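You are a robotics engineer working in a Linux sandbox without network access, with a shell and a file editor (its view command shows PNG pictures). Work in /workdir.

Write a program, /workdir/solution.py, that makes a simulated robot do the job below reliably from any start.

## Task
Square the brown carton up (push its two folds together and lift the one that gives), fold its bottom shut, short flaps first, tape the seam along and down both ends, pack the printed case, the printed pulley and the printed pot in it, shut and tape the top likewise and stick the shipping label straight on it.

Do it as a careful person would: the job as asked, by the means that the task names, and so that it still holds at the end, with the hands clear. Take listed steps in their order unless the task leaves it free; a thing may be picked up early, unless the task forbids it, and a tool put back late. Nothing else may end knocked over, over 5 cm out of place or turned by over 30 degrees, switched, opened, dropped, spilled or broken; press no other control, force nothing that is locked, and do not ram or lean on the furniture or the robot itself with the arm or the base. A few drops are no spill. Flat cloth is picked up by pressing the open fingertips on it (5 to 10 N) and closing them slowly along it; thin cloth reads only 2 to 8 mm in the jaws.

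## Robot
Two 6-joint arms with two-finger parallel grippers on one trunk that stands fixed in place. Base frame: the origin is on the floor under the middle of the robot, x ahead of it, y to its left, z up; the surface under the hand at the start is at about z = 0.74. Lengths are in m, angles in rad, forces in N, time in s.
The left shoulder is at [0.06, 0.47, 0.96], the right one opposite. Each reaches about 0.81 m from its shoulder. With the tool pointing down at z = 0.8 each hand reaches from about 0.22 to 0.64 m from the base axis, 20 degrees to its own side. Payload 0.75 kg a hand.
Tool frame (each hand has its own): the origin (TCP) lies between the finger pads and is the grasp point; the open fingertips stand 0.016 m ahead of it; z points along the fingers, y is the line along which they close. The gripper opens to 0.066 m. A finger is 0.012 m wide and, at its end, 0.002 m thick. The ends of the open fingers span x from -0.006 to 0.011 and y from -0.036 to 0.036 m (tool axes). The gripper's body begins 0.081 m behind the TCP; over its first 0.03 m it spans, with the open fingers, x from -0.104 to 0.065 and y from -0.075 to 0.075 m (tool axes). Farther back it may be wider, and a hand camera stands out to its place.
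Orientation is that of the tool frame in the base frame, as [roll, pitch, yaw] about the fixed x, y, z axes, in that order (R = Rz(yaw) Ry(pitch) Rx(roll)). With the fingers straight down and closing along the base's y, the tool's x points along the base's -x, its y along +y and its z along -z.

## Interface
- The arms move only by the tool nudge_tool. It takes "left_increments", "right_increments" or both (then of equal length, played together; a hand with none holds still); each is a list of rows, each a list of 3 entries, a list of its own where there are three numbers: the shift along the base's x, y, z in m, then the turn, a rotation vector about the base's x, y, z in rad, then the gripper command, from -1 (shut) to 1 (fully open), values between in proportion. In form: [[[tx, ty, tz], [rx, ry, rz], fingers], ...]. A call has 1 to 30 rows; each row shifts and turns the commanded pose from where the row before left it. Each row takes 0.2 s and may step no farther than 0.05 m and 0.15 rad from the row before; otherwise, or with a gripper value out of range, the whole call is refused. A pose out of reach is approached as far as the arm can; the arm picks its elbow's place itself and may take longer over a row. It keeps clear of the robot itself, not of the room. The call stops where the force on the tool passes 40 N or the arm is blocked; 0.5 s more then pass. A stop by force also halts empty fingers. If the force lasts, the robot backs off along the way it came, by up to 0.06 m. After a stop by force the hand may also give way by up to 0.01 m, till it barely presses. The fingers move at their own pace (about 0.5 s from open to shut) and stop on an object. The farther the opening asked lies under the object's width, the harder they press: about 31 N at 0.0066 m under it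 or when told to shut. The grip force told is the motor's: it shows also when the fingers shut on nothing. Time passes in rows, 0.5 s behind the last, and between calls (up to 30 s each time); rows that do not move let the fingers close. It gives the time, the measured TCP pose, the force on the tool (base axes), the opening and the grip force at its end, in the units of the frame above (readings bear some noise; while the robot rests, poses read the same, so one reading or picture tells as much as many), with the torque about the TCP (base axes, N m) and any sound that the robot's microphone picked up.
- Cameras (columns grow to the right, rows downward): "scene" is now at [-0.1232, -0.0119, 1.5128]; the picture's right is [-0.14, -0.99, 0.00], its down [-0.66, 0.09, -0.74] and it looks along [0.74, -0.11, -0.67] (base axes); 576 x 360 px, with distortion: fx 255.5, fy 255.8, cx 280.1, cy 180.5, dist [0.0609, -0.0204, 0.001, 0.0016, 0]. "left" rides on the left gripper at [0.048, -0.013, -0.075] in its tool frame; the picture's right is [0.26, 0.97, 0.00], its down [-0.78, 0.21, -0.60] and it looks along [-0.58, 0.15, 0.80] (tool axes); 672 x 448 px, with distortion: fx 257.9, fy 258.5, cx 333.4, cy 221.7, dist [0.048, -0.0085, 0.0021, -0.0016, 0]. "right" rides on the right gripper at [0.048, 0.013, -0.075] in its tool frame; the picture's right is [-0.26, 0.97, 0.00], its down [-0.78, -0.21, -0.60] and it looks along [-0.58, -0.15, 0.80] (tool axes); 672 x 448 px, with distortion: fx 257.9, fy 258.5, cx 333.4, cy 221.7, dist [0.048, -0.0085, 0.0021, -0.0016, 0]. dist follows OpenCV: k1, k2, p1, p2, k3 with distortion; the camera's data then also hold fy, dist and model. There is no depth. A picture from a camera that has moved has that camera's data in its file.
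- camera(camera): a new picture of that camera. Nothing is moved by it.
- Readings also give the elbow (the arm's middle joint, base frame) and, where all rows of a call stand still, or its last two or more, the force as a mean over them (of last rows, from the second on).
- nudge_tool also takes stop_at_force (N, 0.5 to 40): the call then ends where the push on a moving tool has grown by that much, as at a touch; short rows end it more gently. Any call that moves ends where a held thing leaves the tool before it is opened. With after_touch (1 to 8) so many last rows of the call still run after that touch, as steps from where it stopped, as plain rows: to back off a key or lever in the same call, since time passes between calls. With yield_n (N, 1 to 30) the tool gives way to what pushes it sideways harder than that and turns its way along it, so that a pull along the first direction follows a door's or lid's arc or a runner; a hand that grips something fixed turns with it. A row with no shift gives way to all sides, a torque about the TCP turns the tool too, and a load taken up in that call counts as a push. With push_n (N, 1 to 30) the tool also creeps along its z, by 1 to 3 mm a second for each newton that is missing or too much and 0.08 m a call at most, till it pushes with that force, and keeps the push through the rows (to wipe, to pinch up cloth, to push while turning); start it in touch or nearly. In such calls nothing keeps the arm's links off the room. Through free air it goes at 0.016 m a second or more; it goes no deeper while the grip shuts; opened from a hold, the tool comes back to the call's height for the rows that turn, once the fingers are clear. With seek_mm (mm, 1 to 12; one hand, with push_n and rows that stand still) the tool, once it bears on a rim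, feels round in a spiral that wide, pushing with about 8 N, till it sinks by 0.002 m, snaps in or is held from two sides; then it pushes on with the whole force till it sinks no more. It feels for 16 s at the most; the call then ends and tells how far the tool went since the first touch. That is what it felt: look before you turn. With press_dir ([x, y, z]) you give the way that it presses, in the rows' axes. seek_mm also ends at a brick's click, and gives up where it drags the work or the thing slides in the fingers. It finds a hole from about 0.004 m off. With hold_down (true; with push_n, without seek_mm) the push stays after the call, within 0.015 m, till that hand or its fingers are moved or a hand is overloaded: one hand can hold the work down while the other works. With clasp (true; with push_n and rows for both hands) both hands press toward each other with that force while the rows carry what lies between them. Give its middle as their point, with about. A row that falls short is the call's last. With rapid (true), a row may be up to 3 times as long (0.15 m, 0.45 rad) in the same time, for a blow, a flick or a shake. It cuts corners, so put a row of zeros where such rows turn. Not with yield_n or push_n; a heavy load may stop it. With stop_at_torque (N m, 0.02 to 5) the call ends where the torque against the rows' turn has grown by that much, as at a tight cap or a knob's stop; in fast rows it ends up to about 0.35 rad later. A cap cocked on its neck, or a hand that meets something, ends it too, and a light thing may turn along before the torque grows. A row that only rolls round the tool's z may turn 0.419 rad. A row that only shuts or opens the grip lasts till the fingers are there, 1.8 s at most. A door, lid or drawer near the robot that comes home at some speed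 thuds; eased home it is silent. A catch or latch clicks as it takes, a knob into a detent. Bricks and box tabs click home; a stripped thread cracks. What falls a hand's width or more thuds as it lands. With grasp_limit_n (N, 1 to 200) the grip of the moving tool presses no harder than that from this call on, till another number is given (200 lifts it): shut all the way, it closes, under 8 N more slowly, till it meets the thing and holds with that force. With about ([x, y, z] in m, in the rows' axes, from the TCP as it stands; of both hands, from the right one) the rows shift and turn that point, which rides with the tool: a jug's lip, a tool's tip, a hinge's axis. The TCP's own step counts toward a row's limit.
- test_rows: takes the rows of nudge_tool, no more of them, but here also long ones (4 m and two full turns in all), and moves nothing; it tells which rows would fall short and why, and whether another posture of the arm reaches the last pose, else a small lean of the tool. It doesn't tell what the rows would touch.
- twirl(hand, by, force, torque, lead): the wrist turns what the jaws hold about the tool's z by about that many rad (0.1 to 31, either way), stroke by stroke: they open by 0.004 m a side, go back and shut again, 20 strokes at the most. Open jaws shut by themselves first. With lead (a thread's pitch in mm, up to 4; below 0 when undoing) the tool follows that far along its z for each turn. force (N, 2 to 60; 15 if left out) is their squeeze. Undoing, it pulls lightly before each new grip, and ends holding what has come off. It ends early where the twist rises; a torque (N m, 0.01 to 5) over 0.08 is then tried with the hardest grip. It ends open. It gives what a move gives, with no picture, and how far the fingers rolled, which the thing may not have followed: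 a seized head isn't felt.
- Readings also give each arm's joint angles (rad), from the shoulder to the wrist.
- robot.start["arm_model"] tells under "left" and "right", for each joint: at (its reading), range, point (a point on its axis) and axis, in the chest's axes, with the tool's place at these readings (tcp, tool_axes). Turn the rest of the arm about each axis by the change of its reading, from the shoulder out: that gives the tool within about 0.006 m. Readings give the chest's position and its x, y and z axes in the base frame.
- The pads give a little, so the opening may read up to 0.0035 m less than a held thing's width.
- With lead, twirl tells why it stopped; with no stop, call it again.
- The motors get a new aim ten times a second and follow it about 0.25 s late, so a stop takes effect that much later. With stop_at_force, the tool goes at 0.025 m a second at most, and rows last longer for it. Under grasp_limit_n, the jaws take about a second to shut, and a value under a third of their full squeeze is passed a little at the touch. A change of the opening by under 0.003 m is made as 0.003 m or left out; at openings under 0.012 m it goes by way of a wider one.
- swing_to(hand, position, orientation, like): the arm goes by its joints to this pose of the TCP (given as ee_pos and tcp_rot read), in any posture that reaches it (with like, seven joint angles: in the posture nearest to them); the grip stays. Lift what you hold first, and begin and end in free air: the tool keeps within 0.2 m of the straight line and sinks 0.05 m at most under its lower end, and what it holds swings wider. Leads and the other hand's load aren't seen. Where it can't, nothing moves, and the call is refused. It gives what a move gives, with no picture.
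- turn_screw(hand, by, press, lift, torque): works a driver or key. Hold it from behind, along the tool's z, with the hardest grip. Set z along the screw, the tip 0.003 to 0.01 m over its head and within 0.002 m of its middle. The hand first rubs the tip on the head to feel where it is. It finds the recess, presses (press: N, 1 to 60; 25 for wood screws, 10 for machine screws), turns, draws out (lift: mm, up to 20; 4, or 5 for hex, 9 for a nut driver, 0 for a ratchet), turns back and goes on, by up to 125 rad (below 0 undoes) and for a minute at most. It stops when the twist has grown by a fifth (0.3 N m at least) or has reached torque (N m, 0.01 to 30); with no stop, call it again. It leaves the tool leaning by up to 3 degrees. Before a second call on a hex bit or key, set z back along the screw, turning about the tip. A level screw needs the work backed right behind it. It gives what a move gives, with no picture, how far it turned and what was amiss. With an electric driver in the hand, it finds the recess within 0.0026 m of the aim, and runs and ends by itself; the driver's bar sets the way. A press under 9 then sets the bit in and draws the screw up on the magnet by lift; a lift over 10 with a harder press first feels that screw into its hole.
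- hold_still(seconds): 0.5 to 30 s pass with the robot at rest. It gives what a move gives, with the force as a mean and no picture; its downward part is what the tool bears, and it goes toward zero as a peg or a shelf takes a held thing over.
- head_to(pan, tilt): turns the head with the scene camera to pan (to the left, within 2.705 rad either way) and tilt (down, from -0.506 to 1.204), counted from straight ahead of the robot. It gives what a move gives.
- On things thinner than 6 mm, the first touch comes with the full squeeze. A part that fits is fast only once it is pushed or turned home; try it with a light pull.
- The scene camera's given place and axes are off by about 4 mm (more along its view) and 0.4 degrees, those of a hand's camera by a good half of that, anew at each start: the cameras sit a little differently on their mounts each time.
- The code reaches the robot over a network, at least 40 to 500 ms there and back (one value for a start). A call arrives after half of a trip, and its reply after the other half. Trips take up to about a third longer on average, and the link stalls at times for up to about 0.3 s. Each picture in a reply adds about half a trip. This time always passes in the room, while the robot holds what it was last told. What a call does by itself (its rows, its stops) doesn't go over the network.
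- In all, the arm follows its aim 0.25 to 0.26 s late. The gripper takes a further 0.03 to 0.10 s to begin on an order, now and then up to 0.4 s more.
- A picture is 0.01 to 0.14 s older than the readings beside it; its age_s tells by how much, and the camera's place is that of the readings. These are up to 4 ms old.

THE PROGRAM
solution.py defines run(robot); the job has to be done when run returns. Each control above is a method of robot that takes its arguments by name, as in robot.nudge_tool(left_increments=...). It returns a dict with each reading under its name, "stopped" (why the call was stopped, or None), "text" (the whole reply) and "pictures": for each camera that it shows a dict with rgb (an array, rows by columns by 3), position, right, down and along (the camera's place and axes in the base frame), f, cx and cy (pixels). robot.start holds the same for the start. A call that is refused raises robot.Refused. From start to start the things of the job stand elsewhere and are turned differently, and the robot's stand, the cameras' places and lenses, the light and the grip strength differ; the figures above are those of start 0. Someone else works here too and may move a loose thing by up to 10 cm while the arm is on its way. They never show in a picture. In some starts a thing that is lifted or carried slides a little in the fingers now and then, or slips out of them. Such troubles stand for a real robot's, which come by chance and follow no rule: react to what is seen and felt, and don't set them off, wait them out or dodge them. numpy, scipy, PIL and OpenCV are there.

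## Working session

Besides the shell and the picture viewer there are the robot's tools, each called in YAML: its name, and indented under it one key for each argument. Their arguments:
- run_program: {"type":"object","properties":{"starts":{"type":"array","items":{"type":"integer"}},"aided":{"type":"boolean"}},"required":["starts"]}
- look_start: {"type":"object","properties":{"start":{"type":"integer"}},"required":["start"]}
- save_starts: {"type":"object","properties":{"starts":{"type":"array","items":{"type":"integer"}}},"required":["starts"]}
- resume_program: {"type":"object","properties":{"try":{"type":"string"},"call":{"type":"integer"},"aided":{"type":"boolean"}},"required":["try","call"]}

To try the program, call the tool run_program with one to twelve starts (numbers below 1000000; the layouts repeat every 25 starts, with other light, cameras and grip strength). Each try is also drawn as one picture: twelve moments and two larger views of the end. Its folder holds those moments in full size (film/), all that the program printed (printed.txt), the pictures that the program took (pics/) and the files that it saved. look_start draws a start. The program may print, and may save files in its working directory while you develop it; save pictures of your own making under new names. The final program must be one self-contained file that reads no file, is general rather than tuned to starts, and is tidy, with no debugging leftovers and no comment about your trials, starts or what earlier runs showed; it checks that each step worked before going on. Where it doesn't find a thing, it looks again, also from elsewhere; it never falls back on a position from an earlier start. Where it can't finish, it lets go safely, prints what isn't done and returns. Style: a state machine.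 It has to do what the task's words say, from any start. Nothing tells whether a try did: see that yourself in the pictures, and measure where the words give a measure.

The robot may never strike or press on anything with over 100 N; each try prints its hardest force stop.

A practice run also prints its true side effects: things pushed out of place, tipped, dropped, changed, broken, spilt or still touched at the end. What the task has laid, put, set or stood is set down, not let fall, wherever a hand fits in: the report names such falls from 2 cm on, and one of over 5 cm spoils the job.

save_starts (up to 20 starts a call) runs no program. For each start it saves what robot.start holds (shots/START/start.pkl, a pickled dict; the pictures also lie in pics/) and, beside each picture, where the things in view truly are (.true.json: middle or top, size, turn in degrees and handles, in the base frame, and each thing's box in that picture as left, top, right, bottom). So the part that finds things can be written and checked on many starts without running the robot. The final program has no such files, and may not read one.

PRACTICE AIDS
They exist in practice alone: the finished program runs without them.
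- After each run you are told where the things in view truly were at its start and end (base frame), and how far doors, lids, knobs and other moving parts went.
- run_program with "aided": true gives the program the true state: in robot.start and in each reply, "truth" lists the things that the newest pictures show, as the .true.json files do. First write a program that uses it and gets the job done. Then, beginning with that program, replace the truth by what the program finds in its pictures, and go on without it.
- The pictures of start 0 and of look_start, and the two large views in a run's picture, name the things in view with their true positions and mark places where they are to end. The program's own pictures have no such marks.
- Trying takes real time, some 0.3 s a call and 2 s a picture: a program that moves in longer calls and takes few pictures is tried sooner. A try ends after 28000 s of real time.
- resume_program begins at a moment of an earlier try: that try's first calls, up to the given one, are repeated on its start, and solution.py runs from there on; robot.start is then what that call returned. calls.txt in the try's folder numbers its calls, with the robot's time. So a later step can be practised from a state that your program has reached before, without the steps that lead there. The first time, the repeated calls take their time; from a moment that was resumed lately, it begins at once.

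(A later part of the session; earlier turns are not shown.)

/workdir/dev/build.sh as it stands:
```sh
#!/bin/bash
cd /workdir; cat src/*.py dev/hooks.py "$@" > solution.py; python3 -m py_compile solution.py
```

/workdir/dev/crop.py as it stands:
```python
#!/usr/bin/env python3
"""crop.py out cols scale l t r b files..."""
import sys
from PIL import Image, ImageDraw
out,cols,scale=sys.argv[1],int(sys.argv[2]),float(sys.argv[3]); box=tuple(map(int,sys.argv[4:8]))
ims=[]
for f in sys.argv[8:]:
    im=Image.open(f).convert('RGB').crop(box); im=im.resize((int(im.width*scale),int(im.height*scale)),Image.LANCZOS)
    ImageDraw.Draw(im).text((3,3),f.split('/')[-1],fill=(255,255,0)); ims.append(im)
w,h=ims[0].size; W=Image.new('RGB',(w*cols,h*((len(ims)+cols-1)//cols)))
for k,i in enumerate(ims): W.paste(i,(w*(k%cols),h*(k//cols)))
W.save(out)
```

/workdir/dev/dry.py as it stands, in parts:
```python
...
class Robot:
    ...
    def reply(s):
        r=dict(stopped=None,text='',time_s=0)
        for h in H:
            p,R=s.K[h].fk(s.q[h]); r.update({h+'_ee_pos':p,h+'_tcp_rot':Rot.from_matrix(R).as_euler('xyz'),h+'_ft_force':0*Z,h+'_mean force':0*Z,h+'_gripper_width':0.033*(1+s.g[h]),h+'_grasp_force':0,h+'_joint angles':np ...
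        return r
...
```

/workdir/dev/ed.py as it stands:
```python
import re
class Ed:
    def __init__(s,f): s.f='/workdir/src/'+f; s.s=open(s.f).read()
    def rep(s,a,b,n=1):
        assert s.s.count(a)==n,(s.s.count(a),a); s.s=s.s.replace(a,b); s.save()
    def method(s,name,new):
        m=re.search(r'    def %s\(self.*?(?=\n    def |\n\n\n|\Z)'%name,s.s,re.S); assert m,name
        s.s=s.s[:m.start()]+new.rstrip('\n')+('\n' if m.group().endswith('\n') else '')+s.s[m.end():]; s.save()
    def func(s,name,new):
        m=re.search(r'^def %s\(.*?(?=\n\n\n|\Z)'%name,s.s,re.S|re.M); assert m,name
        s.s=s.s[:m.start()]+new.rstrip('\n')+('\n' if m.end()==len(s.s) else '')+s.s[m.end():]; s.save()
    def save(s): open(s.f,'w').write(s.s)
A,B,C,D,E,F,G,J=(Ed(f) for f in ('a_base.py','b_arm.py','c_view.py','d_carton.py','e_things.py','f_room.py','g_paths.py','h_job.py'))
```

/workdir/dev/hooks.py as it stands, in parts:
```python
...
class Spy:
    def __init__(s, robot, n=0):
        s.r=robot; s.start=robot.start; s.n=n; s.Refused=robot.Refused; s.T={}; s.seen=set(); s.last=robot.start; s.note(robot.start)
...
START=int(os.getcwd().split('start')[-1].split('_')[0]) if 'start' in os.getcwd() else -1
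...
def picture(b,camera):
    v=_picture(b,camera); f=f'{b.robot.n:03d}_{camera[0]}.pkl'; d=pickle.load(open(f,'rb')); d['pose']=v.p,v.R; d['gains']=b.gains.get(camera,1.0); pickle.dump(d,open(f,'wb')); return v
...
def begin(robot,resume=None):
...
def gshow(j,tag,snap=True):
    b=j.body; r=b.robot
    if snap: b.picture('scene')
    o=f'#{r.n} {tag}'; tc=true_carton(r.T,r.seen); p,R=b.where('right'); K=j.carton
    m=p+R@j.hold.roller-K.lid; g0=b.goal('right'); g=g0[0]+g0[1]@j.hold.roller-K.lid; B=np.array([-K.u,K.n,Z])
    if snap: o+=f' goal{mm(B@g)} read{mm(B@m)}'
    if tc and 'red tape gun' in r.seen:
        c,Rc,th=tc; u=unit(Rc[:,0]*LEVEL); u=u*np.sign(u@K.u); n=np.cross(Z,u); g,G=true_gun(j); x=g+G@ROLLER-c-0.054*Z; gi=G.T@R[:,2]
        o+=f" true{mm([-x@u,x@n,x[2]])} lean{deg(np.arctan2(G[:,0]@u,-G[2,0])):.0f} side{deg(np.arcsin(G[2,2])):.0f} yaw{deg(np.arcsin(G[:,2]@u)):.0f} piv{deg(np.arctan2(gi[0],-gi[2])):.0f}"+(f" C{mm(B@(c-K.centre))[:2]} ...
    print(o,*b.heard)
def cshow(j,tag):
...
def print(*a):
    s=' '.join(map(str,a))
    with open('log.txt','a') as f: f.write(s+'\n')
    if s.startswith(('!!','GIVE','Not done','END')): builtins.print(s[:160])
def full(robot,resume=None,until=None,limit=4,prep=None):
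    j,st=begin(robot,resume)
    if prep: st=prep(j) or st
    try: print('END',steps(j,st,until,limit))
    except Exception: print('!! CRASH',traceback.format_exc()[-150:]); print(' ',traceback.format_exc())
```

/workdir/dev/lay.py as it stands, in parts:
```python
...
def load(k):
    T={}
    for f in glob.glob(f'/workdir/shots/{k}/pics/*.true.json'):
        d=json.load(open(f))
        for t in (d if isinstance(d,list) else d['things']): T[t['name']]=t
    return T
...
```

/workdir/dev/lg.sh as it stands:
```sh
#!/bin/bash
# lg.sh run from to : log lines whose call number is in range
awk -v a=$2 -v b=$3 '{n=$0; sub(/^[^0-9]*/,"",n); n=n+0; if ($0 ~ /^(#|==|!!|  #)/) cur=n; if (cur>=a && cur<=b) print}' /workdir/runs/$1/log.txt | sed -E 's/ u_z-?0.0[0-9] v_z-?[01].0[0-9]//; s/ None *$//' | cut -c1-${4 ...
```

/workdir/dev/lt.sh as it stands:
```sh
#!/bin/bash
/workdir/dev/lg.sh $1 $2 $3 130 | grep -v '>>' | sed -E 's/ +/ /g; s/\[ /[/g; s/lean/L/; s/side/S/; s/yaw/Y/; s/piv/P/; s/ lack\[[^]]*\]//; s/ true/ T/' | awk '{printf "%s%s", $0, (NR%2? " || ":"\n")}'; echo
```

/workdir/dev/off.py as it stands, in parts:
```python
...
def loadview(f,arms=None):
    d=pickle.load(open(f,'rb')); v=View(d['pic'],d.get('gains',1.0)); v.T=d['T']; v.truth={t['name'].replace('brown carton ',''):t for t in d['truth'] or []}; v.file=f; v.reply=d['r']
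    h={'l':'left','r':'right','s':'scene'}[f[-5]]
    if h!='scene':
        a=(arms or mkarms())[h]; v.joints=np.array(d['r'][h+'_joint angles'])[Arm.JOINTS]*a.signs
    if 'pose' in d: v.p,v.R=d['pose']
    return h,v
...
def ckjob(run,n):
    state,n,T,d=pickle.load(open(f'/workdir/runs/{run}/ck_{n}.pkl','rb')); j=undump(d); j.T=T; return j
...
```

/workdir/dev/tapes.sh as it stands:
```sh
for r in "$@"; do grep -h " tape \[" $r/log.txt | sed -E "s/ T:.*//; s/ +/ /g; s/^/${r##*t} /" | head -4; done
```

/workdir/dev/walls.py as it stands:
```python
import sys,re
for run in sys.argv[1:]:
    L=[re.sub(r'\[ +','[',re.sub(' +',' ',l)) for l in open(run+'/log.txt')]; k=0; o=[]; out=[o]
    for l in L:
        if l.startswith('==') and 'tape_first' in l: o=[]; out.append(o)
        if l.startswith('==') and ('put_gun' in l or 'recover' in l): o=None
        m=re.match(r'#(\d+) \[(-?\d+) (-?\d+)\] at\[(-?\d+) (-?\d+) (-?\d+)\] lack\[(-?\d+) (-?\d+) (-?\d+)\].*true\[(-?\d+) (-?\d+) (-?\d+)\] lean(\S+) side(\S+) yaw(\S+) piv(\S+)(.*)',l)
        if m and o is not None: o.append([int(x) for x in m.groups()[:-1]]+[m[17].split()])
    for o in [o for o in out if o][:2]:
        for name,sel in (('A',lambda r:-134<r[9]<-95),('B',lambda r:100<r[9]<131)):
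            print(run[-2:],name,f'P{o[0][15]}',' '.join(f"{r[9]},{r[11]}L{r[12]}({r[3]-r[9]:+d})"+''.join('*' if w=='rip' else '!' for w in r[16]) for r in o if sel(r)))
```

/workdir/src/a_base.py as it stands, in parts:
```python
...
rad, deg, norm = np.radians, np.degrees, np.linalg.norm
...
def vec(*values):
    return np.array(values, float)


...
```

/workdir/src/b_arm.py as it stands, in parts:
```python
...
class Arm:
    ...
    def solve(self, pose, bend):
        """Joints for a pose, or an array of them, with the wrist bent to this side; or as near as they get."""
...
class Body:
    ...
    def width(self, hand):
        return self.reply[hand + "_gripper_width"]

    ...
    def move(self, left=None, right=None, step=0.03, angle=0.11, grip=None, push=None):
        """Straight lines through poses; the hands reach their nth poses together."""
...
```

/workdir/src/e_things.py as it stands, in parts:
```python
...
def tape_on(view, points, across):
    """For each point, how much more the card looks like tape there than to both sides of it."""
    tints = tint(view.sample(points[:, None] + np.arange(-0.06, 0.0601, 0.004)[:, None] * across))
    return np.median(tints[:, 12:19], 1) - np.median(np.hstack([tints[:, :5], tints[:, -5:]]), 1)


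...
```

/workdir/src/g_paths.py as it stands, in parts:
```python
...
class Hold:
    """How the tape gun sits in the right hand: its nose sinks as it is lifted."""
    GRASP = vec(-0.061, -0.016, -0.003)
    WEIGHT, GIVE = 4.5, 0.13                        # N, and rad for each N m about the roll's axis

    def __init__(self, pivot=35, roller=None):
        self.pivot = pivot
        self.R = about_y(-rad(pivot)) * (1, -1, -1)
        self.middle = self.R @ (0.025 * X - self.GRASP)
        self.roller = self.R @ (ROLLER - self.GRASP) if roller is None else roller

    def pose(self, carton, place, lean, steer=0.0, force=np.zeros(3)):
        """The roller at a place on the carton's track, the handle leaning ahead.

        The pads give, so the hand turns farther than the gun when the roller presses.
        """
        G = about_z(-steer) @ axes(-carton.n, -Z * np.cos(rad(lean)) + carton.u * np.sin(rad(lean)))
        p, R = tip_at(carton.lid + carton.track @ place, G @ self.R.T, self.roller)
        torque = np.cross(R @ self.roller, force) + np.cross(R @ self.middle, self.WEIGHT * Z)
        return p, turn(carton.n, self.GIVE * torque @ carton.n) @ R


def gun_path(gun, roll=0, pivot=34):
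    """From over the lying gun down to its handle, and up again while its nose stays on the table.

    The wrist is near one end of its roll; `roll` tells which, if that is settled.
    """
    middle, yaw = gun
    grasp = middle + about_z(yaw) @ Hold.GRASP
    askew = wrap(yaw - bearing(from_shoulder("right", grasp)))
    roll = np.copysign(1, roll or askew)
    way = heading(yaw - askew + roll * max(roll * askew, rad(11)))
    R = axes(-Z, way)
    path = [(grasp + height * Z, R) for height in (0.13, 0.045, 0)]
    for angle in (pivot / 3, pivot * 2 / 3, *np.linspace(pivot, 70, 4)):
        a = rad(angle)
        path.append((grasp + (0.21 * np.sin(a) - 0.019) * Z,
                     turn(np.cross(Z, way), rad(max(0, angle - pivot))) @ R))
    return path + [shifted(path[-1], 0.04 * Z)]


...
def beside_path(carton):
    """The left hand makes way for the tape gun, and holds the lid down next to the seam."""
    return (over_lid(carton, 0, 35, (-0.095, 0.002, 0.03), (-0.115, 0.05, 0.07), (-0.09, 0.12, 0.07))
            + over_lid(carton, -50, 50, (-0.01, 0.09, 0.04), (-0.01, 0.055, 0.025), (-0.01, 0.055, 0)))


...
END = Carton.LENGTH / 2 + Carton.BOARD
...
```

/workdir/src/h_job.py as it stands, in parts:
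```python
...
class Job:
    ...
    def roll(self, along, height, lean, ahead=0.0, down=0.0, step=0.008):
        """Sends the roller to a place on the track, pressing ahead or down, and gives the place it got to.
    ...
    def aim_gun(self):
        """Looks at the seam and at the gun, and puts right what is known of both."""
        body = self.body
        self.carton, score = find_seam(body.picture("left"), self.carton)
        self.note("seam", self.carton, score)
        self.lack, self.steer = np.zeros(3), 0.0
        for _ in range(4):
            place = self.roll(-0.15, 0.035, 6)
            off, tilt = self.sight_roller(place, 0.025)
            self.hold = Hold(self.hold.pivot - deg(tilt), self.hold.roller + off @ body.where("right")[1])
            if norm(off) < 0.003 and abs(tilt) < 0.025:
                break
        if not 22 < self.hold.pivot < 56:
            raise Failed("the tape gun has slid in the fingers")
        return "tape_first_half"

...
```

```bash
cd /workdir; export OMP_NUM_THREADS=1; cat > /tmp/a.py <<'E'
exec(open('/workdir/dev/off.py').read())
for run,ck,n in (('113_start13',('112_start13',164),20),('114_start16',('112_start16',154),18)):
    j=ckjob(*ck); K=j.carton; f=open(f'/workdir/runs/{run}/log.pkl','rb'); L=[]
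    try:
        while 1:
            e=pickle.load(f)
            if e[0]=='right': L.append(e)
    except EOFError: pass
    arm=j.body.arms['right']; print(run,j.body.reply['right_grasp_force'])
    for e in L[1:n]:
        qs=arm.solve(e[1],np.sign(e[2][4])); print('  M',(np.array(e[4])@K.track).round(2),'F',(np.array(e[3])@K.track).round(0),'dq',deg(qs-e[2]).round(1))
E
python3 /tmp/a.py
```

```text
113_start13 20.9
  M [0.13 0.16 0.26] F [-9. 10. -1.] dq [ 0.1 -2.7 -0.1  1.  -0.7 -0.7]
  M [0.01 0.26 0.27] F [-11.  12.  -3.] dq [ 0.1 -3.2 -0.2  1.  -0.6 -0.8]
  M [-0.07 -0.05 -0.12] F [-9. 11. -4.] dq [ 0.1 -3.1 -0.7  0.4 -0.  -0.3]
  M [0.08 0.03 0.05] F [-11.  13.  -3.] dq [ 0.3 -3.2 -0.4  0.2 -0.5  0.1]
  M [0.03 0.29 0.27] F [-12.  11.  -2.] dq [ 0.  -3.1 -0.2  0.8 -0.2 -0.4]
  M [0.02 0.22 0.29] F [-11.  11.  -2.] dq [-0.  -3.  -0.4  1.  -0.2 -0.5]
  M [-0.01  0.04  0.05] F [-11.  10.  -3.] dq [ 0.2 -3.1 -0.3  0.9 -0.2 -0.1]
  M [ 0.1  -0.03  0.25] F [-13.  10.  -2.] dq [ 0.4 -3.2 -0.   0.9 -0.5  0.2]
  M [ 0.07 -0.17  0.19] F [-13.  11.  -2.] dq [ 0.6 -3.  -0.2  1.  -0.4  0.7]
  M [ 0.06 -0.24  0.21] F [-13.  11.  -2.] dq [ 0.9 -3.  -0.2  1.  -0.2  1.2]
  M [ 0.07 -0.31  0.24] F [-13.  11.  -2.] dq [ 0.8 -3.  -0.1  1.  -0.2  1.7]
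  M [ 0.08 -0.41  0.25] F [-14.  11.  -3.] dq [ 0.8 -3.1  0.1  1.1 -0.2  1.9]
  M [ 0.04 -0.46  0.24] F [-13.  12.  -4.] dq [ 0.8 -3.  -0.   1.1 -0.1  2.1]
  M [ 0.09 -0.47  0.23] F [-14.  11.  -3.] dq [ 0.8 -3.   0.   1.3 -0.2  2. ]
  M [ 0.09 -0.46  0.25] F [-13.  11.  -3.] dq [ 0.8 -2.9 -0.1  1.2 -0.   2.2]
  M [-0.02 -0.48  0.24] F [-13.  11.  -3.] dq [ 0.9 -2.8 -0.2  1.1 -0.   2.3]
  M [-0.04 -0.34 -0.25] F [ 7. -9. -6.] dq [ 0.  -0.2 -1.9  0.8  0.8  0.5]
  M [-0.18 -0.2  -0.24] F [  7. -10.  -8.] dq [-0.  -0.2 -2.   0.2  0.6  1. ]
  M [-0.17 -0.2  -0.25] F [ 8. -9. -9.] dq [ 0.1 -0.3 -2.   0.2  0.5  1. ]
114_start16 31.5
  M [-0.03 -0.11 -0.06] F [-3.  6. -2.] dq [-0.1 -2.1 -0.1  0.3 -0.2  0. ]
  M [0.06 0.26 0.15] F [-9. 10. -3.] dq [ 0.1 -3.4 -0.   0.5 -0.3 -0.4]
  M [0.  0.2 0.1] F [-9. 11. -2.] dq [ 0.2 -3.5 -0.3  0.1 -0.3  0.1]
  M [-0.03  0.19  0.11] F [-6.  8. -6.] dq [ 0.2 -3.5 -0.5  0.4 -0.4 -0.2]
  M [-0.07  0.14  0.09] F [-2.  4. -7.] dq [ 0.1 -3.5 -0.8  0.5 -0.3 -0.2]
  M [0.05 0.19 0.17] F [-8. 11. -3.] dq [ 0.2 -3.5 -0.3  0.3 -0.2  0.1]
  M [-0.01  0.12  0.01] F [-8. 11. -4.] dq [ 0.1 -3.5 -0.   0.3 -0.2  0.2]
  M [0.02 0.21 0.16] F [-9. 13. -3.] dq [ 0.2 -3.6  0.3  0.5 -0.7 -0.2]
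  M [0.02 0.14 0.16] F [-9. 12. -3.] dq [ 0.3 -3.5  0.1  0.8 -0.7 -0.3]
  M [0.04 0.03 0.12] F [-9. 12. -4.] dq [ 0.5 -3.6  0.   0.5 -0.4  0.3]
  M [-0.   -0.2   0.12] F [-10.  12.  -4.] dq [ 0.7 -3.4  0.   0.8 -0.4  1.1]
  M [ 0.07 -0.39  0.13] F [-12.  11.  -3.] dq [ 0.7 -3.3  0.1  1.2 -0.3  1.7]
  M [ 0.07 -0.54  0.14] F [-12.  12.  -3.] dq [ 1.  -3.4  0.3  1.5 -0.4  2.1]
  M [ 0.13 -0.62  0.14] F [-4.  1. -0.] dq [ 0.7 -0.8 -0.1  1.5  0.2  1.6]
  M [-0.19 -0.79 -0.18] F [ -5.   2. -11.] dq [ 0.8 -3.3 -1.1  0.4  0.5  3.1]
  M [-0.23 -0.74 -0.14] F [ -4.   3. -10.] dq [ 0.8 -3.5 -1.   0.3  0.4  3.2]
  M [-0.21 -0.77 -0.12] F [ -4.   2. -11.] dq [ 0.7 -3.5 -0.8  0.3  0.   3.2]
```

```bash
cd /workdir; export OMP_NUM_THREADS=1; for r in runs/10[79]_* runs/112_*; do echo -n "${r:5} "; grep -h "gun width" $r/log.txt | head -1 | awk '{printf "%s ", $5}'; python3 - $r <<'E'
import pickle,sys,glob
r=sys.argv[1]
n=[int(l.split()[1][1:]) for l in open(r+'/log.txt') if l.startswith('==') and 'tape_first' in l]
if n:
    d=pickle.load(open(f'{r}/ck_{n[0]}.pkl','rb'))[3][2]; print(d['body'][2]['reply']['right_grasp_force'],round(d['hold'][2]['pivot']),end='; ')
E
done; cat > /tmp/y.py <<'E'
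def run(robot):
    j,st=begin(robot,('112_start13',164)); b=j.body
    def tap(start,stop,h,lean,step):
        j.roll(start,h,lean,step=0.015); j.roll(start,h,lean); lack=j.lack.copy(); j.roll(stop,h,lean,step=step); j.lack=lack
        print('   M',(np.array(b.reply['right_moment'])@j.carton.track).round(2),b.width('right'))
    for h,step in ((-0.04,0.008),(-0.022,0.016),(-0.005,0.031)): tap(-0.146,-0.116,h,-2,step)
    j.roll(-0.146,0.03,0); j.roll(-0.146,0.03,0); j.roll(0.03,0.03,8,step=0.02)
    path = beside_path(j.carton)
    b.move(left=path[0], push=dict(left=0 * Z)); b.move(left=path[1:-1], grip=dict(left=-1)); b.move(left=path[-1], step=0.012, push=dict(left=-14 * Z))
    j.roll(0.08,0.04,47,step=0.02); j.roll(0.145,0.04,56,step=0.02)
    for h,step in ((-0.002,0.009),(-0.02,0.017),(-0.038,0.034),(-0.02,0.034),(-0.002,0.034)): tap(0.138,0.105,h,56,step)
    b.picture('scene'); print('END')
E
dev/build.sh /tmp/y.py
```

```text
107_start0 None 30.6 39; 107_start1 None 107_start2 None 107_start3 None 33.2 40; 107_start4 None 33.6 33; 107_start5 None 29.1 41; 109_start1 12.6 20.0 48; 109_start2 12.6 20.5 42; 109_start5 11.4 29.1 28; 109_start6 12.1 24.9 41; 109_start8 13.5 32.5 39; 109_start9 12.8 32.1 41; 112_start10 13.2 30.9 38; 112_start11 13 31.8 33; 112_start12 13.9 32.1 33; 112_start13 12.4 20.9 31; 112_start14 12.2 21.0 35; 112_start16 12.6 31.5 33; 
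```

resume_program:
  try: "runs/112_start13"
  call: 164
  aided: true

```text
start 13: the program ran to its end; ended at 390 s after 33 calls; force stops 0; side effects: carton back bottom is still touched; pc gun is still touched; picture: runs/115_start13/film.png
truly, at the start (base frame, m): brown carton middle [0.439, -0.042, 0.742], turned -91.0 degrees; printed case middle [0.345, 0.264, 0.763], turned -98.0 degrees; brown carton inside top [0.394, -0.041, 0.818], turned -91.0 degrees; printed pulley middle [0.437, 0.24, 0.764], turned -104.0 degrees; printed pot middle [0.529, 0.216, 0.769], turned -105.0 degrees; shipping label middle [0.614, -0.248, 0.815], turned -102.0 degrees; brown carton front bottom flap middle [0.35, -0.04, 0.742], turned to 0.0 degrees (shut 90.0, open 0.0); brown carton left bottom flap middle [0.355, -0.005, 0.748], turned to 0.0 degrees (shut 90.0, open 0.0); brown carton back bottom flap middle [0.347, -0.19, 0.751], turned to 0.0 degrees (shut 90.0, open 0.0); brown carton left wall middle [0.44, -0.007, 0.748], turned to 2.0 degrees (shut 90.0, open 0.0); brown carton back wall middle [0.436, -0.191, 0.751], turned to 178.0 degrees (shut 90.0, open 0.0); parts board middle [0.437, 0.24, 0.744], turned -105.0 degrees; brown carton left top flap middle [0.525, -0.008, 0.748], turned to 0.0 degrees (shut 90.0, open 0.0); brown carton front top flap middle [0.528, -0.044, 0.742], turned to 0.0 degrees (shut 90.0, open 0.0); brown carton back top flap middle [0.524, -0.193, 0.751], turned to 0.0 degrees (shut 90.0, open 0.0)
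truly, at the end (base frame, m): brown carton middle [0.335, -0.131, 0.866], turned -28.0 degrees; printed case middle [0.345, 0.264, 0.763], turned -98.0 degrees; brown carton inside top [0.371, -0.063, 0.911], turned -28.0 degrees; printed pulley middle [0.437, 0.24, 0.764], turned -104.0 degrees; printed pot middle [0.529, 0.217, 0.769], turned -104.0 degrees; shipping label middle [0.614, -0.248, 0.815], turned -102.0 degrees; brown carton back bottom flap middle [0.39, -0.029, 0.917], turned to 90.7 degrees (shut 90.0, open 0.0); brown carton back wall middle [0.407, 0.005, 0.866], turned to 90.5 degrees (shut 90.0, open 0.0); brown carton left bottom flap middle [0.306, -0.029, 0.909], turned to 96.0 degrees (shut 90.0, open 0.0); red tape gun middle [0.187, 0.02, 1.027], turned -26.0 degrees; brown carton front bottom flap middle [0.349, -0.104, 0.94], turned to 52.7 degrees (shut 90.0, open 0.0); brown carton right bottom flap middle [0.437, -0.097, 0.909], turned to 95.9 degrees (shut 90.0, open 0.0); brown carton left wall middle [0.272, -0.011, 0.866], turned to 89.5 degrees (shut 90.0, open 0.0); brown carton right wall middle [0.47, -0.115, 0.866], turned to 89.5 degrees (shut 90.0, open 0.0); brown carton left top flap middle [0.272, -0.011, 0.781], turned to 0.0 degrees (shut 90.0, open 0.0); brown carton front top flap middle [0.335, -0.13, 0.778], turned to 0.4 degrees (shut 90.0, open 0.0)
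truly, parts that move: brown carton front bottom flap turns from 90 (shut) to 0 (open) degrees: 0 at the start, 0 to 90.7 on the way, 52.7 at the end; brown carton left bottom flap turns from 90 (shut) to 0 (open) degrees: 0 at the start, 0 to 100.3 on the way, 96 at the end; brown carton back bottom flap turns from 90 (shut) to 0 (open) degrees: 0 at the start, 0 to 90.7 on the way, 90.7 at the end; brown carton left wall turns from 90 (shut) to 0 (open) degrees: 2 at the start, 2 to 89.5 on the way, 89.5 at the end; brown carton back wall turns from 90 (shut) to 0 (open) degrees: 178 at the start, 90.5 to 178 on the way, 90.5 at the end; brown carton left top flap turns from 90 (shut) to 0 (open) degrees: 0 at the start, 0 to 0 on the way, 0 at the end; brown carton front top flap turns from 90 (shut) to 0 (open) degrees: 0 at the start, -0.4 to 2.7 on the way, 0.4 at the end; brown carton back top flap turns from 90 (shut) to 0 (open) degrees: 0 at the start, 0 to 0 on the way, 0 at the end
END
```

```bash
cd /workdir; dev/lt.sh 115_start13 164 252 | sed -E 's/ st-?[0-9]+//g; s/ S-?[0-9]+ Y-?[0-9]+//g'
```

```text
#165 [-146 -40] at[-147 3 -33] T[-144 5 -40] L-1 P31 || #166 [-146 -40] at[-145 0 -40] T[-143 2 -46] L-1 P31
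#167 [-116 -40] at[-127 -2 -43] T[-129 -1 -50] L2 P31 ||  M [0.04 -0.28 0.18] 0.0218
#168 [-146 -22] at[-145 -1 -20] T[-143 9 -28] L-1 P32 || #169 [-146 -22] at[-146 1 -20] T[-144 7 -27] L-1 P32
#170 [-116 -22] at[-128 -3 -28] T[-129 5 -36] L2 P32 ||  M [0.02 -0.28 0.14] 0.0218
#171 [-146 -5] at[-145 -2 -7] T[-143 4 -15] L-1 P32 || #172 [-146 -5] at[-147 -1 -6] T[-145 6 -13] L-1 P32
#173 [-116 -5] at[-128 -2 -12] T[-127 8 -18] L1 P33 ||  M [0.1 -0.29 0.16] 0.0218
#174 [-146 30] at[-146 0 31] T[-145 5 22] L2 P32 || #175 [-146 30] at[-146 1 31] T[-144 6 23] L1 P32
#176 [30 30] at[30 1 27] T[27 3 22] L10 P32 || #180 [80 40] at[78 -2 41] T[68 -4 48] L51 P32
#181 [145 40] at[145 -2 40] T[137 -5 47] L59 P32 || #182 [138 -2] at[138 0 -1] T[131 -1 6] L59 P33
#183 [138 -2] at[138 0 -3] T[131 -1 5] L59 P33 || #184 [105 -2] at[116 4 2] T[111 1 10] L59 P32
 M [0.02 0.33 -0.39] 0.0218 || #185 [138 -20] at[138 -1 -19] T[134 -5 -11] L59 P32
#186 [138 -20] at[139 0 -20] T[134 -3 -11] L59 P32 || #187 [105 -20] at[110 0 -26] T[123 -7 -37] L51 P30
 M [-0.06 0.64 -0.32] 0.0237 || #188 [138 -38] at[136 0 -38] T[151 -8 -50] L51 P30
#189 [138 -38] at[137 0 -37] T[151 -7 -49] L52 P31 || #190 [105 -38] at[109 -1 -44] T[124 -7 -57] L51 P31
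 M [-0.03 0.55 -0.3 ] 0.0237 || #191 [138 -20] at[139 -1 -21] T[154 -9 -34] L51 P31
#192 [138 -20] at[139 -1 -21] T[153 -9 -33] L51 P30 || #193 [105 -20] at[110 1 -25] T[124 -5 -39] L51 P30
 M [0.03 0.63 -0.27] 0.0241 || #194 [138 -2] at[138 0 -2] T[153 -9 -16] L51 P30
#195 [138 -2] at[138 0 -2] T[153 -9 -16] L51 P30 || #196 [105 -2] at[109 0 -8] T[123 -7 -22] L51 P30 rip
 M [0.03 0.57 -0.31] 0.0241 || END
```

```bash
cd /workdir; export OMP_NUM_THREADS=1; python3 - <<'E'
exec(open('/workdir/dev/ed.py').read())
G.rep("def gun_path(gun, roll=0, pivot=34):","def gun_path(gun, roll=0, pivot=Hold.PIVOT):")
G.rep("def __init__(self, pivot=35, roller=None):","def __init__(self, pivot=PIVOT, roller=None):")
G.rep('''    GRASP = vec(-0.061, -0.016, -0.003)
''','''    GRASP = vec(-0.061, -0.016, -0.003)
    PIVOT = 52                                      # degrees; the more, the longer the handle lies between the pads
''')
J.rep("if not 22 < self.hold.pivot < 56:","if abs(self.hold.pivot - Hold.PIVOT) > 16:")
E
python3 - <<'E'
s=open('/workdir/dev/hooks.py').read()
s=s.replace("    print(o,*b.heard)","    print(o,*b.heard,'M%.2f'%(np.array(b.reply['right_moment'])@K.n),'w%.1f'%(1e3*b.width('right')))")
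open('/workdir/dev/hooks.py','w').write(s)
s=open('/workdir/dev/walls.py').read()
s=s.replace('''({r[3]-r[9]:+d})"+''.join('*' if w=='rip' else '!' for w in r[16])''','''({r[16][-2][1:]})"+''.join('*' if w=='rip' else '!' for w in r[16][:-2])''').replace("P{o[0][15]}'","P{o[0][15]} {o[0][16][-1]}..{o[-1][16][-1]}'")
open('/workdir/dev/walls.py','w').write(s)
E
cat > /tmp/y.py <<'E'
def run(robot):
    n=[int(l.split()[1][1:]) for l in open(f'/workdir/runs/112_start{START}/log.txt') if l.startswith('==') and 'take_gun' in l][0]
    full(robot,(f'112_start{START}',n),until='turn_over',limit=0,prep=lambda j:setattr(Job,'fold_long',lambda j:None))
E
dev/build.sh /tmp/y.py; for s in 13 14 16; do grep "take_gun" runs/112_start$s/log.txt | head -1; done
```

```text
== #140 t=295 take_gun
== #108 t=194 take_gun
== #132 t=243 take_gun
```

resume_program:
  try: "runs/112_start13"
  call: 140
  aided: true

```text
start 13: the program ran to its end; ended at 479 s after 117 calls; force stops 1, the hardest at 40 N; side effects: none; picture: runs/116_start13/film.png
truly, at the start (base frame, m): brown carton middle [0.439, -0.042, 0.742], turned -91.0 degrees; printed case middle [0.345, 0.264, 0.763], turned -98.0 degrees; brown carton inside top [0.394, -0.041, 0.818], turned -91.0 degrees; printed pulley middle [0.437, 0.24, 0.764], turned -104.0 degrees; printed pot middle [0.529, 0.216, 0.769], turned -105.0 degrees; shipping label middle [0.614, -0.248, 0.815], turned -102.0 degrees; brown carton front bottom flap middle [0.35, -0.04, 0.742], turned to 0.0 degrees (shut 90.0, open 0.0); brown carton left bottom flap middle [0.355, -0.005, 0.748], turned to 0.0 degrees (shut 90.0, open 0.0); brown carton back bottom flap middle [0.347, -0.19, 0.751], turned to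 0.0 degrees (shut 90.0, open 0.0); brown carton left wall middle [0.44, -0.007, 0.748], turned to 2.0 degrees (shut 90.0, open 0.0); brown carton back wall middle [0.436, -0.191, 0.751], turned to 178.0 degrees (shut 90.0, open 0.0); parts board middle [0.437, 0.24, 0.744], turned -105.0 degrees; brown carton left top flap middle [0.525, -0.008, 0.748], turned to 0.0 degrees (shut 90.0, open 0.0); brown carton front top flap middle [0.528, -0.044, 0.742], turned to 0.0 degrees (shut 90.0, open 0.0); brown carton back top flap middle [0.524, -0.193, 0.751], turned to 0.0 degrees (shut 90.0, open 0.0)
truly, at the end (base frame, m): brown carton middle [0.332, -0.131, 0.866], turned -28.0 degrees; printed case middle [0.345, 0.264, 0.763], turned -98.0 degrees; brown carton inside top [0.368, -0.063, 0.911], turned -28.0 degrees; printed pulley middle [0.437, 0.24, 0.764], turned -104.0 degrees; printed pot middle [0.529, 0.217, 0.769], turned -104.0 degrees; shipping label middle [0.614, -0.248, 0.815], turned -102.0 degrees; red tape gun middle [0.431, -0.465, 0.769], turned -11.0 degrees; brown carton front bottom flap middle [0.35, -0.097, 0.917], turned to 90.6 degrees (shut 90.0, open 0.0)
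truly, parts that move: brown carton front bottom flap turns from 90 (shut) to 0 (open) degrees: 0 at the start, -3.9 to 91 on the way, 90.6 at the end; brown carton left bottom flap turns from 90 (shut) to 0 (open) degrees: 0 at the start, 0 to 172 on the way, 96.5 at the end; brown carton back bottom flap turns from 90 (shut) to 0 (open) degrees: 0 at the start, -4.1 to 90.9 on the way, 90.7 at the end; brown carton left wall turns from 90 (shut) to 0 (open) degrees: 2 at the start, 2 to 135 on the way, 88.4 at the end; brown carton back wall turns from 90 (shut) to 0 (open) degrees: 178 at the start, 45 to 178 on the way, 91.6 at the end; brown carton left top flap turns from 90 (shut) to 0 (open) degrees: 0 at the start, -0.4 to 0 on the way, 0 at the end; brown carton front top flap turns from 90 (shut) to 0 (open) degrees: 0 at the start, -0.8 to 3.2 on the way, 0.6 at the end; brown carton back top flap turns from 90 (shut) to 0 (open) degrees: 0 at the start, -0.4 to 3.7 on the way, -0.3 at the end
END turn_over
```

```bash
cd /workdir; dev/lt.sh 116_start13 140 166 | sed -E 's/ st-?[0-9]+//g'; python3 dev/walls.py runs/116_*; dev/tapes.sh runs/116_*
```

```text
#143 gun [4 -5 0] -5.03 [0.423, -0.456, 0.769] -5 || #145 gun [-2 -1 0] -5.11 [0.423, -0.456, 0.769] -5
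#147 gun width 0.0233 12.7 || == #157 t=332 aim_gun
#158 seam C[370 -56]y-26s88 0.386 T:[368 -66 866] y-28 s88 B100/99/91/91 || #159 [-150 35] at[-151 2 40] T[-150 -3 35] L8 S2 Y2 P50 M-0.00 w21.8
#160 sight [0 -7 0] 2.16 0.636 || #161 [-150 35] at[-151 2 29] T[-151 1 25] L7 S1 Y2 P49 M0.21 w21.8
#162 sight [0 0 1] 0 0.624 || == #162 t=335 tape_first_half
#163 [-148 -36] at[-149 0 -29] T[-147 -2 -36] L-0 S0 Y5 P49 M0.17 w21.8 || #164 [-148 -36] at[-148 0 -35] T[-146 3 -43] L-1 S-0 Y-1 P49 M0.17 w21.8
#165 [-145 -36] at[-144 1 -40] T[-140 3 -46] L-2 S-0 Y1 P49 M0.25 w21.8 || #166 [-142 -36] at[-140 0 -40] T[-138 5 -47] L-1 S0 Y-3 P50 M0.35 w21.8

13 A P50 w21.8..w21.8 
13 B P50 w21.8..w21.8 
13 A P49 w21.8..w24.1 -133,-47L-2(0.01) -133,-40L-2(0.08) -132,-43L-1(0.31) -128,-42L-1(0.26) -129,-43L-1(-0.01) -128,-43L0(-0.11) -129,-43L1(-0.36) -131,-45L4(-0.38)* -128,-50L3(-0.52) -130,-40L4(-0.71) -128,-25L4(-0.55) -130,-17L5(-0.57) -130,-8L5(-0.55) -124,2L3(-0.19) -114,12L0(-0.15) -101,9L2(0.27)* -96,10L5(0.33)
13 B P49 w21.8..w24.1 110,10L47(-0.58) 130,-11L57(0.33) 127,-10L57(0.37) 124,-10L57(0.35) 124,-11L56(0.43) 126,-14L55(0.62) 123,-18L53(0.81) 123,-18L53(0.83) 123,-24L51(0.89) 124,-25L50(0.94)* 123,-15L50(1.17)* 123,-21L50(1.13)* 124,-29L49(1.04) 124,-42L49(1.06)* 124,-52L49(1.02)
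13 #257 tape [22 19 27 26 25 26 25 25 25 25 25 25 24 24 31 26] 
```

```bash
cd /workdir; dev/lg.sh 112_start13 30 56 140 | sed -E 's/ +/ /g; s/\[ /[/g' | tail -22; echo; dev/lg.sh 112_start16 30 45 140| sed -E 's/ +/ /g; s/\[ /[/g' | head -14; echo; dev/lg.sh 112_start16 233 262 200| sed -E 's/ +/ /g; s/\[ /[/g' ;  dev/lg.sh 112_start16 366 378 200| sed -E 's/ +/ /g; s/\[ /[/g'
```

```text
#33 check [0 0 0] 0.23 0.466 T:[437 -117 747] y-91 s2
#38 see C[421 -69]y-89s2 0.483 
== #38 t=86 open_up
#41 check [0 0 0] -0.211 0.472 T:[418 -71 746] y-89 s2
#45 touch l:lag[0 -3 4] F[-8 8 10] r:lag[-2 -1 4] F[-10 -7 19] T:[418 -71 746] y-89 s2
#46 0.03 r:lag[-3 0 -2] F[-2 0 -6] T:[419 -71 747] y-89 s2
#47 0.022 r:lag[-2 0 0] F[-6 -3 1] T:[419 -71 747] y-89 s2
#48 0.014 r:lag[1 -1 0] F[-7 -4 5] T:[419 -69 747] y-89 s2
#49 0.008 r:lag[2 -6 0] F[-9 -8 5] T:[417 -68 747] y-90 s2
#50 in l:lag[2 -1 4] F[-7 9 12] r:lag[5 -14 -1] F[-9 -18 7] T:[417 -66 747] y-90 s2
#51 press l:lag[3 -1 5] F[-11 19 18] r:lag[8 -13 0] F[-10 -34 8] T:[417 -66 747] y-90 s2
#52 given 0.0156 l:lag[3 0 4] F[-7 16 14] r:lag[6 -5 10] F[-4 -20 4] T:[418 -53 787] y-90 s35
#54 45 l:lag[6 6 0] F[-8 24 3] r:lag[5 1 10] F[-2 -14 5] T:[421 -78 799] y-90 s47
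!! FAILED 55 open_up an arm was stopped: stopped in row 3 (left hand): the force on the tool passed its limit at 40 N (the readings are from
== #55 t=115 recover

#34 check [0 0 0] 0.23 0.411 T:[354 -151 747] y-107 s2
#38 touch l:lag[-3 0 5] F[-12 13 12] r:lag[4 -2 3] F[-16 -11 34] T:[354 -151 747] y-107 s2
!! FAILED 39 open_up an arm was stopped: stopped in row 1 (right hand): the force on the tool passed its limit at 42 N (the readings are fro
== #39 t=70 recover

 #237>> heard: thud
!! FAILED 237 put_gun an arm was stopped: stopped in row 1 (right hand): the held thing left the tool; the commanded pose is now the measured one
== #237 t=381 recover
== #246 t=393 take_stock
#247 feeder [563 -333 815] 1.62
#248 see C[376 -63]y-31s88 0.458 
#248 see C[375 -63]y-31s86 0.459 
== #248 t=393 fold_long
#254 check [1 0 0] 0.23 0.492 T:[373 -65 866] y-31 s87 B95/?/90/90
#256 far l:lag[-2 -1 0] F[-5 11 -1] r:lag[-3 1 0] F[-5 -6 0] T:[373 -65 866] y-31 s87 B95/?/90/90
#257 far l:lag[-5 -4 4] F[-1 -5 22] r:lag[-3 1 -1] F[-5 -5 0] T:[373 -65 866] y-31 s87 B95/?/90/90
#260 near l:lag[-6 -4 3] F[2 -2 20] r:lag[-1 1 -1] F[-5 -7 -2] T:[373 -65 866] y-31 s87 B95/?/90/90
#261 near l:lag[-4 -2 3] F[-6 6 19] r:lag[-2 1 0] F[3 3 18] T:[374 -63 866] y-31 s87 B95/?/90/90
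#366 [111 -47] at[112 -2 -52] lack[-16 -10 -14] st0 true[125 -9 -66] lean40 side-2 yaw-5 piv33
#367 [138 -47] at[122 -6 -53] lack[-6 -7 -11] st0 true[132 -11 -66] lean43 side-1 yaw-5 piv33
#369 off goal[144 0 52] read[141 4 56] true[146 7 48] lean28 side-1 yaw-2 piv36 C[-2 -4]y1
== #369 t=553 put_gun
 #373>> heard: thud
!! FAILED 373 put_gun an arm was stopped: stopped in row 30 (right hand): the held thing left the tool; the commanded pose is now the measured one
== #373 t=567 recover
```

```bash
cd /workdir; dev/lg.sh 112_start16 226 233 200| sed -E 's/ +/ /g; s/\[ /[/g'; sed -n '234,240p' runs/112_start16/calls.txt | cut -c1-200; ls runs/112_start16/*_s.png | tail -12 | tr '\n' ' '; python3 - <<'E'
import pickle
for n in ('247','384'):
    try:
        d=pickle.load(open(f'/workdir/runs/112_start16/{n}_s.pkl','rb')); print(n,d['T']['red tape gun'])
    except Exception as e: print(e)
E
python3 dev/crop.py /tmp/m.png 2 2 200 100 576 360 runs/112_start16/247_s.png $(ls runs/112_start16/*_s.png | tail -1)
```

```text
#226 [109 -10] at[105 -1 -11] lack[-14 -4 4] st0 true[125 -7 -27] lean37 side-2 yaw-5 piv30 rip
 #227>> heard: snap
#227 [109 -28] at[104 4 -12] lack[-11 -6 -6] st0 true[123 -8 -29] lean39 side-2 yaw-5 piv29 snap
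#228 [109 -38] at[113 0 -39] lack[-13 -6 -5] st0 true[127 -17 -51] lean40 side0 yaw-5 piv27 rip snap rip snap rip snap
#229 [109 -47] at[112 0 -48] lack[-15 -6 -5] st0 true[125 -14 -59] lean40 side-0 yaw-4 piv28
#230 [136 -47] at[118 -2 -44] lack[-4 -5 -6] st0 true[130 -14 -57] lean42 side-0 yaw-5 piv29
#232 off goal[144 0 52] read[141 5 55] true[146 0 47] lean28 side0 yaw-1 piv32 C[-2 -1]y0
== #232 t=367 put_gun
234 369.1 s nudge_tool
235 373.2 s nudge_tool
236 379.9 s nudge_tool
237 381.2 s nudge_tool
238 382.6 s nudge_tool
239 383.9 s nudge_tool
240 384.8 s nudge_tool
runs/112_start16/232_s.png runs/112_start16/247_s.png runs/112_start16/248_s.png runs/112_start16/254_s.png runs/112_start16/267_s.png runs/112_start16/268_s.png runs/112_start16/369_s.png runs/112_start16/383_s.png runs/112_start16/384_s.png runs/112_start16/388_s.png runs/112_start16/401_s.png runs/112_start16/402_s.png 247 {'name': 'red tape gun', 'centre': [0.45, -0.558, 0.769], 'size': [0.307, 0.125, 0.058], 'yaw': 56.0, 'tilt': 0, 'foot_top_z': [0.74, 0.798], 'handles': [[0.412, -0.645, 0.769]]}
384 {'name': 'red tape gun', 'centre': [0.397, -0.414, 0.827], 'size': [0.307, 0.125, 0.058], 'yaw': 70.0, 'tilt': 90, 'foot_top_z': [0.671, 0.983], 'handles': [[0.381, -0.46, 0.908]]}
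```

View /tmp/m.png

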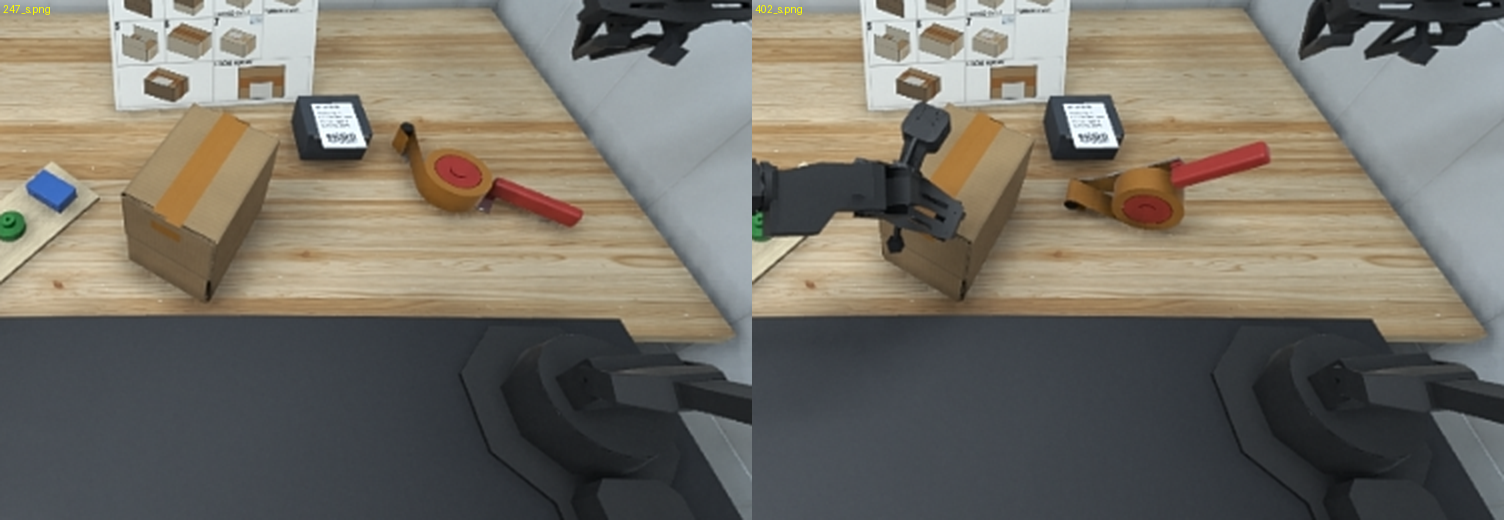

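```bash
cd /workdir; export OMP_NUM_THREADS=1; cat > /tmp/a.py <<'E'
exec(open('/workdir/dev/off.py').read())
import re
np.set_printoptions(precision=0)
for run in [f'runs/{r}' for r in '112_start10 112_start11 112_start12 112_start13 114_start16 116_start13 107_start0 107_start3 108_start4 109_start8 109_start9'.split()]:
    ns=[int(m[1]) for m in (re.match(r'#(\d+) tape \[',l) for l in open(run+'/log.txt')) if m]
    for n in sorted({ns[0],ns[-1]}):
            j=ckjob(run.split('/')[-1],n); K=j.carton; h,v=loadview(f'{run}/{n:03d}_s.pkl')
            f=sorted(g for g in glob.glob(f'{run}/*_r.pkl') if int(g.split('/')[-1][:-6])<n)
            h,w=loadview(max(f,key=lambda g:int(g.split('/')[-1][:-6]))); down=np.outer(np.arange(0,0.07,0.006),Z)
            print(run[5:8]+run[-2:],K.up,*['%d'%x for x in 100*tape_on(w,K.lid+END*K.u-down,K.n)],'|',*['%d'%x for x in 100*tape_on(v,K.lid-END*K.u-down,K.n)])
E
python3 /tmp/a.py
```

```text
11210 -1 21 19 23 22 21 21 20 21 22 22 21 14 | 18 28 31 30 27 25 17 9 3 0 1 0
11211 -1 16 16 14 14 14 15 15 16 15 14 3 0 | 12 9 11 5 11 22 24 15 7 2 0 0
11212 -1 20 6 22 19 20 20 20 22 22 22 22 19 | 17 26 29 27 27 26 19 9 3 0 0 0
11213 -1 0 -1 0 0 0 0 0 0 5 19 21 21 | 9 8 2 0 0 0 0 0 0 0 0 0
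11213 -1 15 17 21 19 18 19 20 20 20 22 20 17 | 11 10 7 2 0 0 0 0 0 0 0 0
11416 -1 20 11 18 15 15 16 15 16 16 17 17 16 | 20 26 30 21 9 2 0 0 0 0 0 0
11613 -1 18 17 21 18 18 19 19 20 18 19 20 19 | 18 27 30 27 26 25 25 26 25 23 15 7
107t0 -1 19 7 18 16 15 17 18 18 9 0 0 0 | 20 27 31 30 28 23 16 7 2 0 0 0
107t0 1 28 25 25 20 23 17 17 17 18 19 15 0 | 26 28 26 25 22 17 8 2 2 7 14 20
107t3 -1 20 13 21 19 19 18 19 19 19 19 20 19 | 22 30 29 27 26 29 30 29 26 23 12 3
107t3 1 25 24 25 23 15 11 10 11 9 12 13 13 | 31 30 29 29 27 26 25 26 25 26 26 26
108t4 -1 19 20 17 16 17 16 17 3 0 0 0 0 | 17 25 31 30 27 27 28 27 25 22 14 7
108t4 1 24 20 21 18 11 10 9 8 9 11 11 11 | 21 23 23 22 22 22 20 19 19 19 20 21
109t8 -1 15 17 15 17 15 15 16 17 17 17 18 11 | 17 23 31 28 27 27 26 28 26 24 15 7
109t8 1 -7 2 8 21 14 13 12 12 11 13 14 15 | 19 24 24 23 23 23 23 23 22 21 21 22
109t9 -1 21 17 18 18 18 19 21 21 20 15 1 -1 | -2 0 0 0 0 2 2 2 0 0 1 0
109t9 1 26 19 21 16 18 19 18 20 20 23 22 24 | 20 28 23 13 5 1 2 9 19 25 25 26
```

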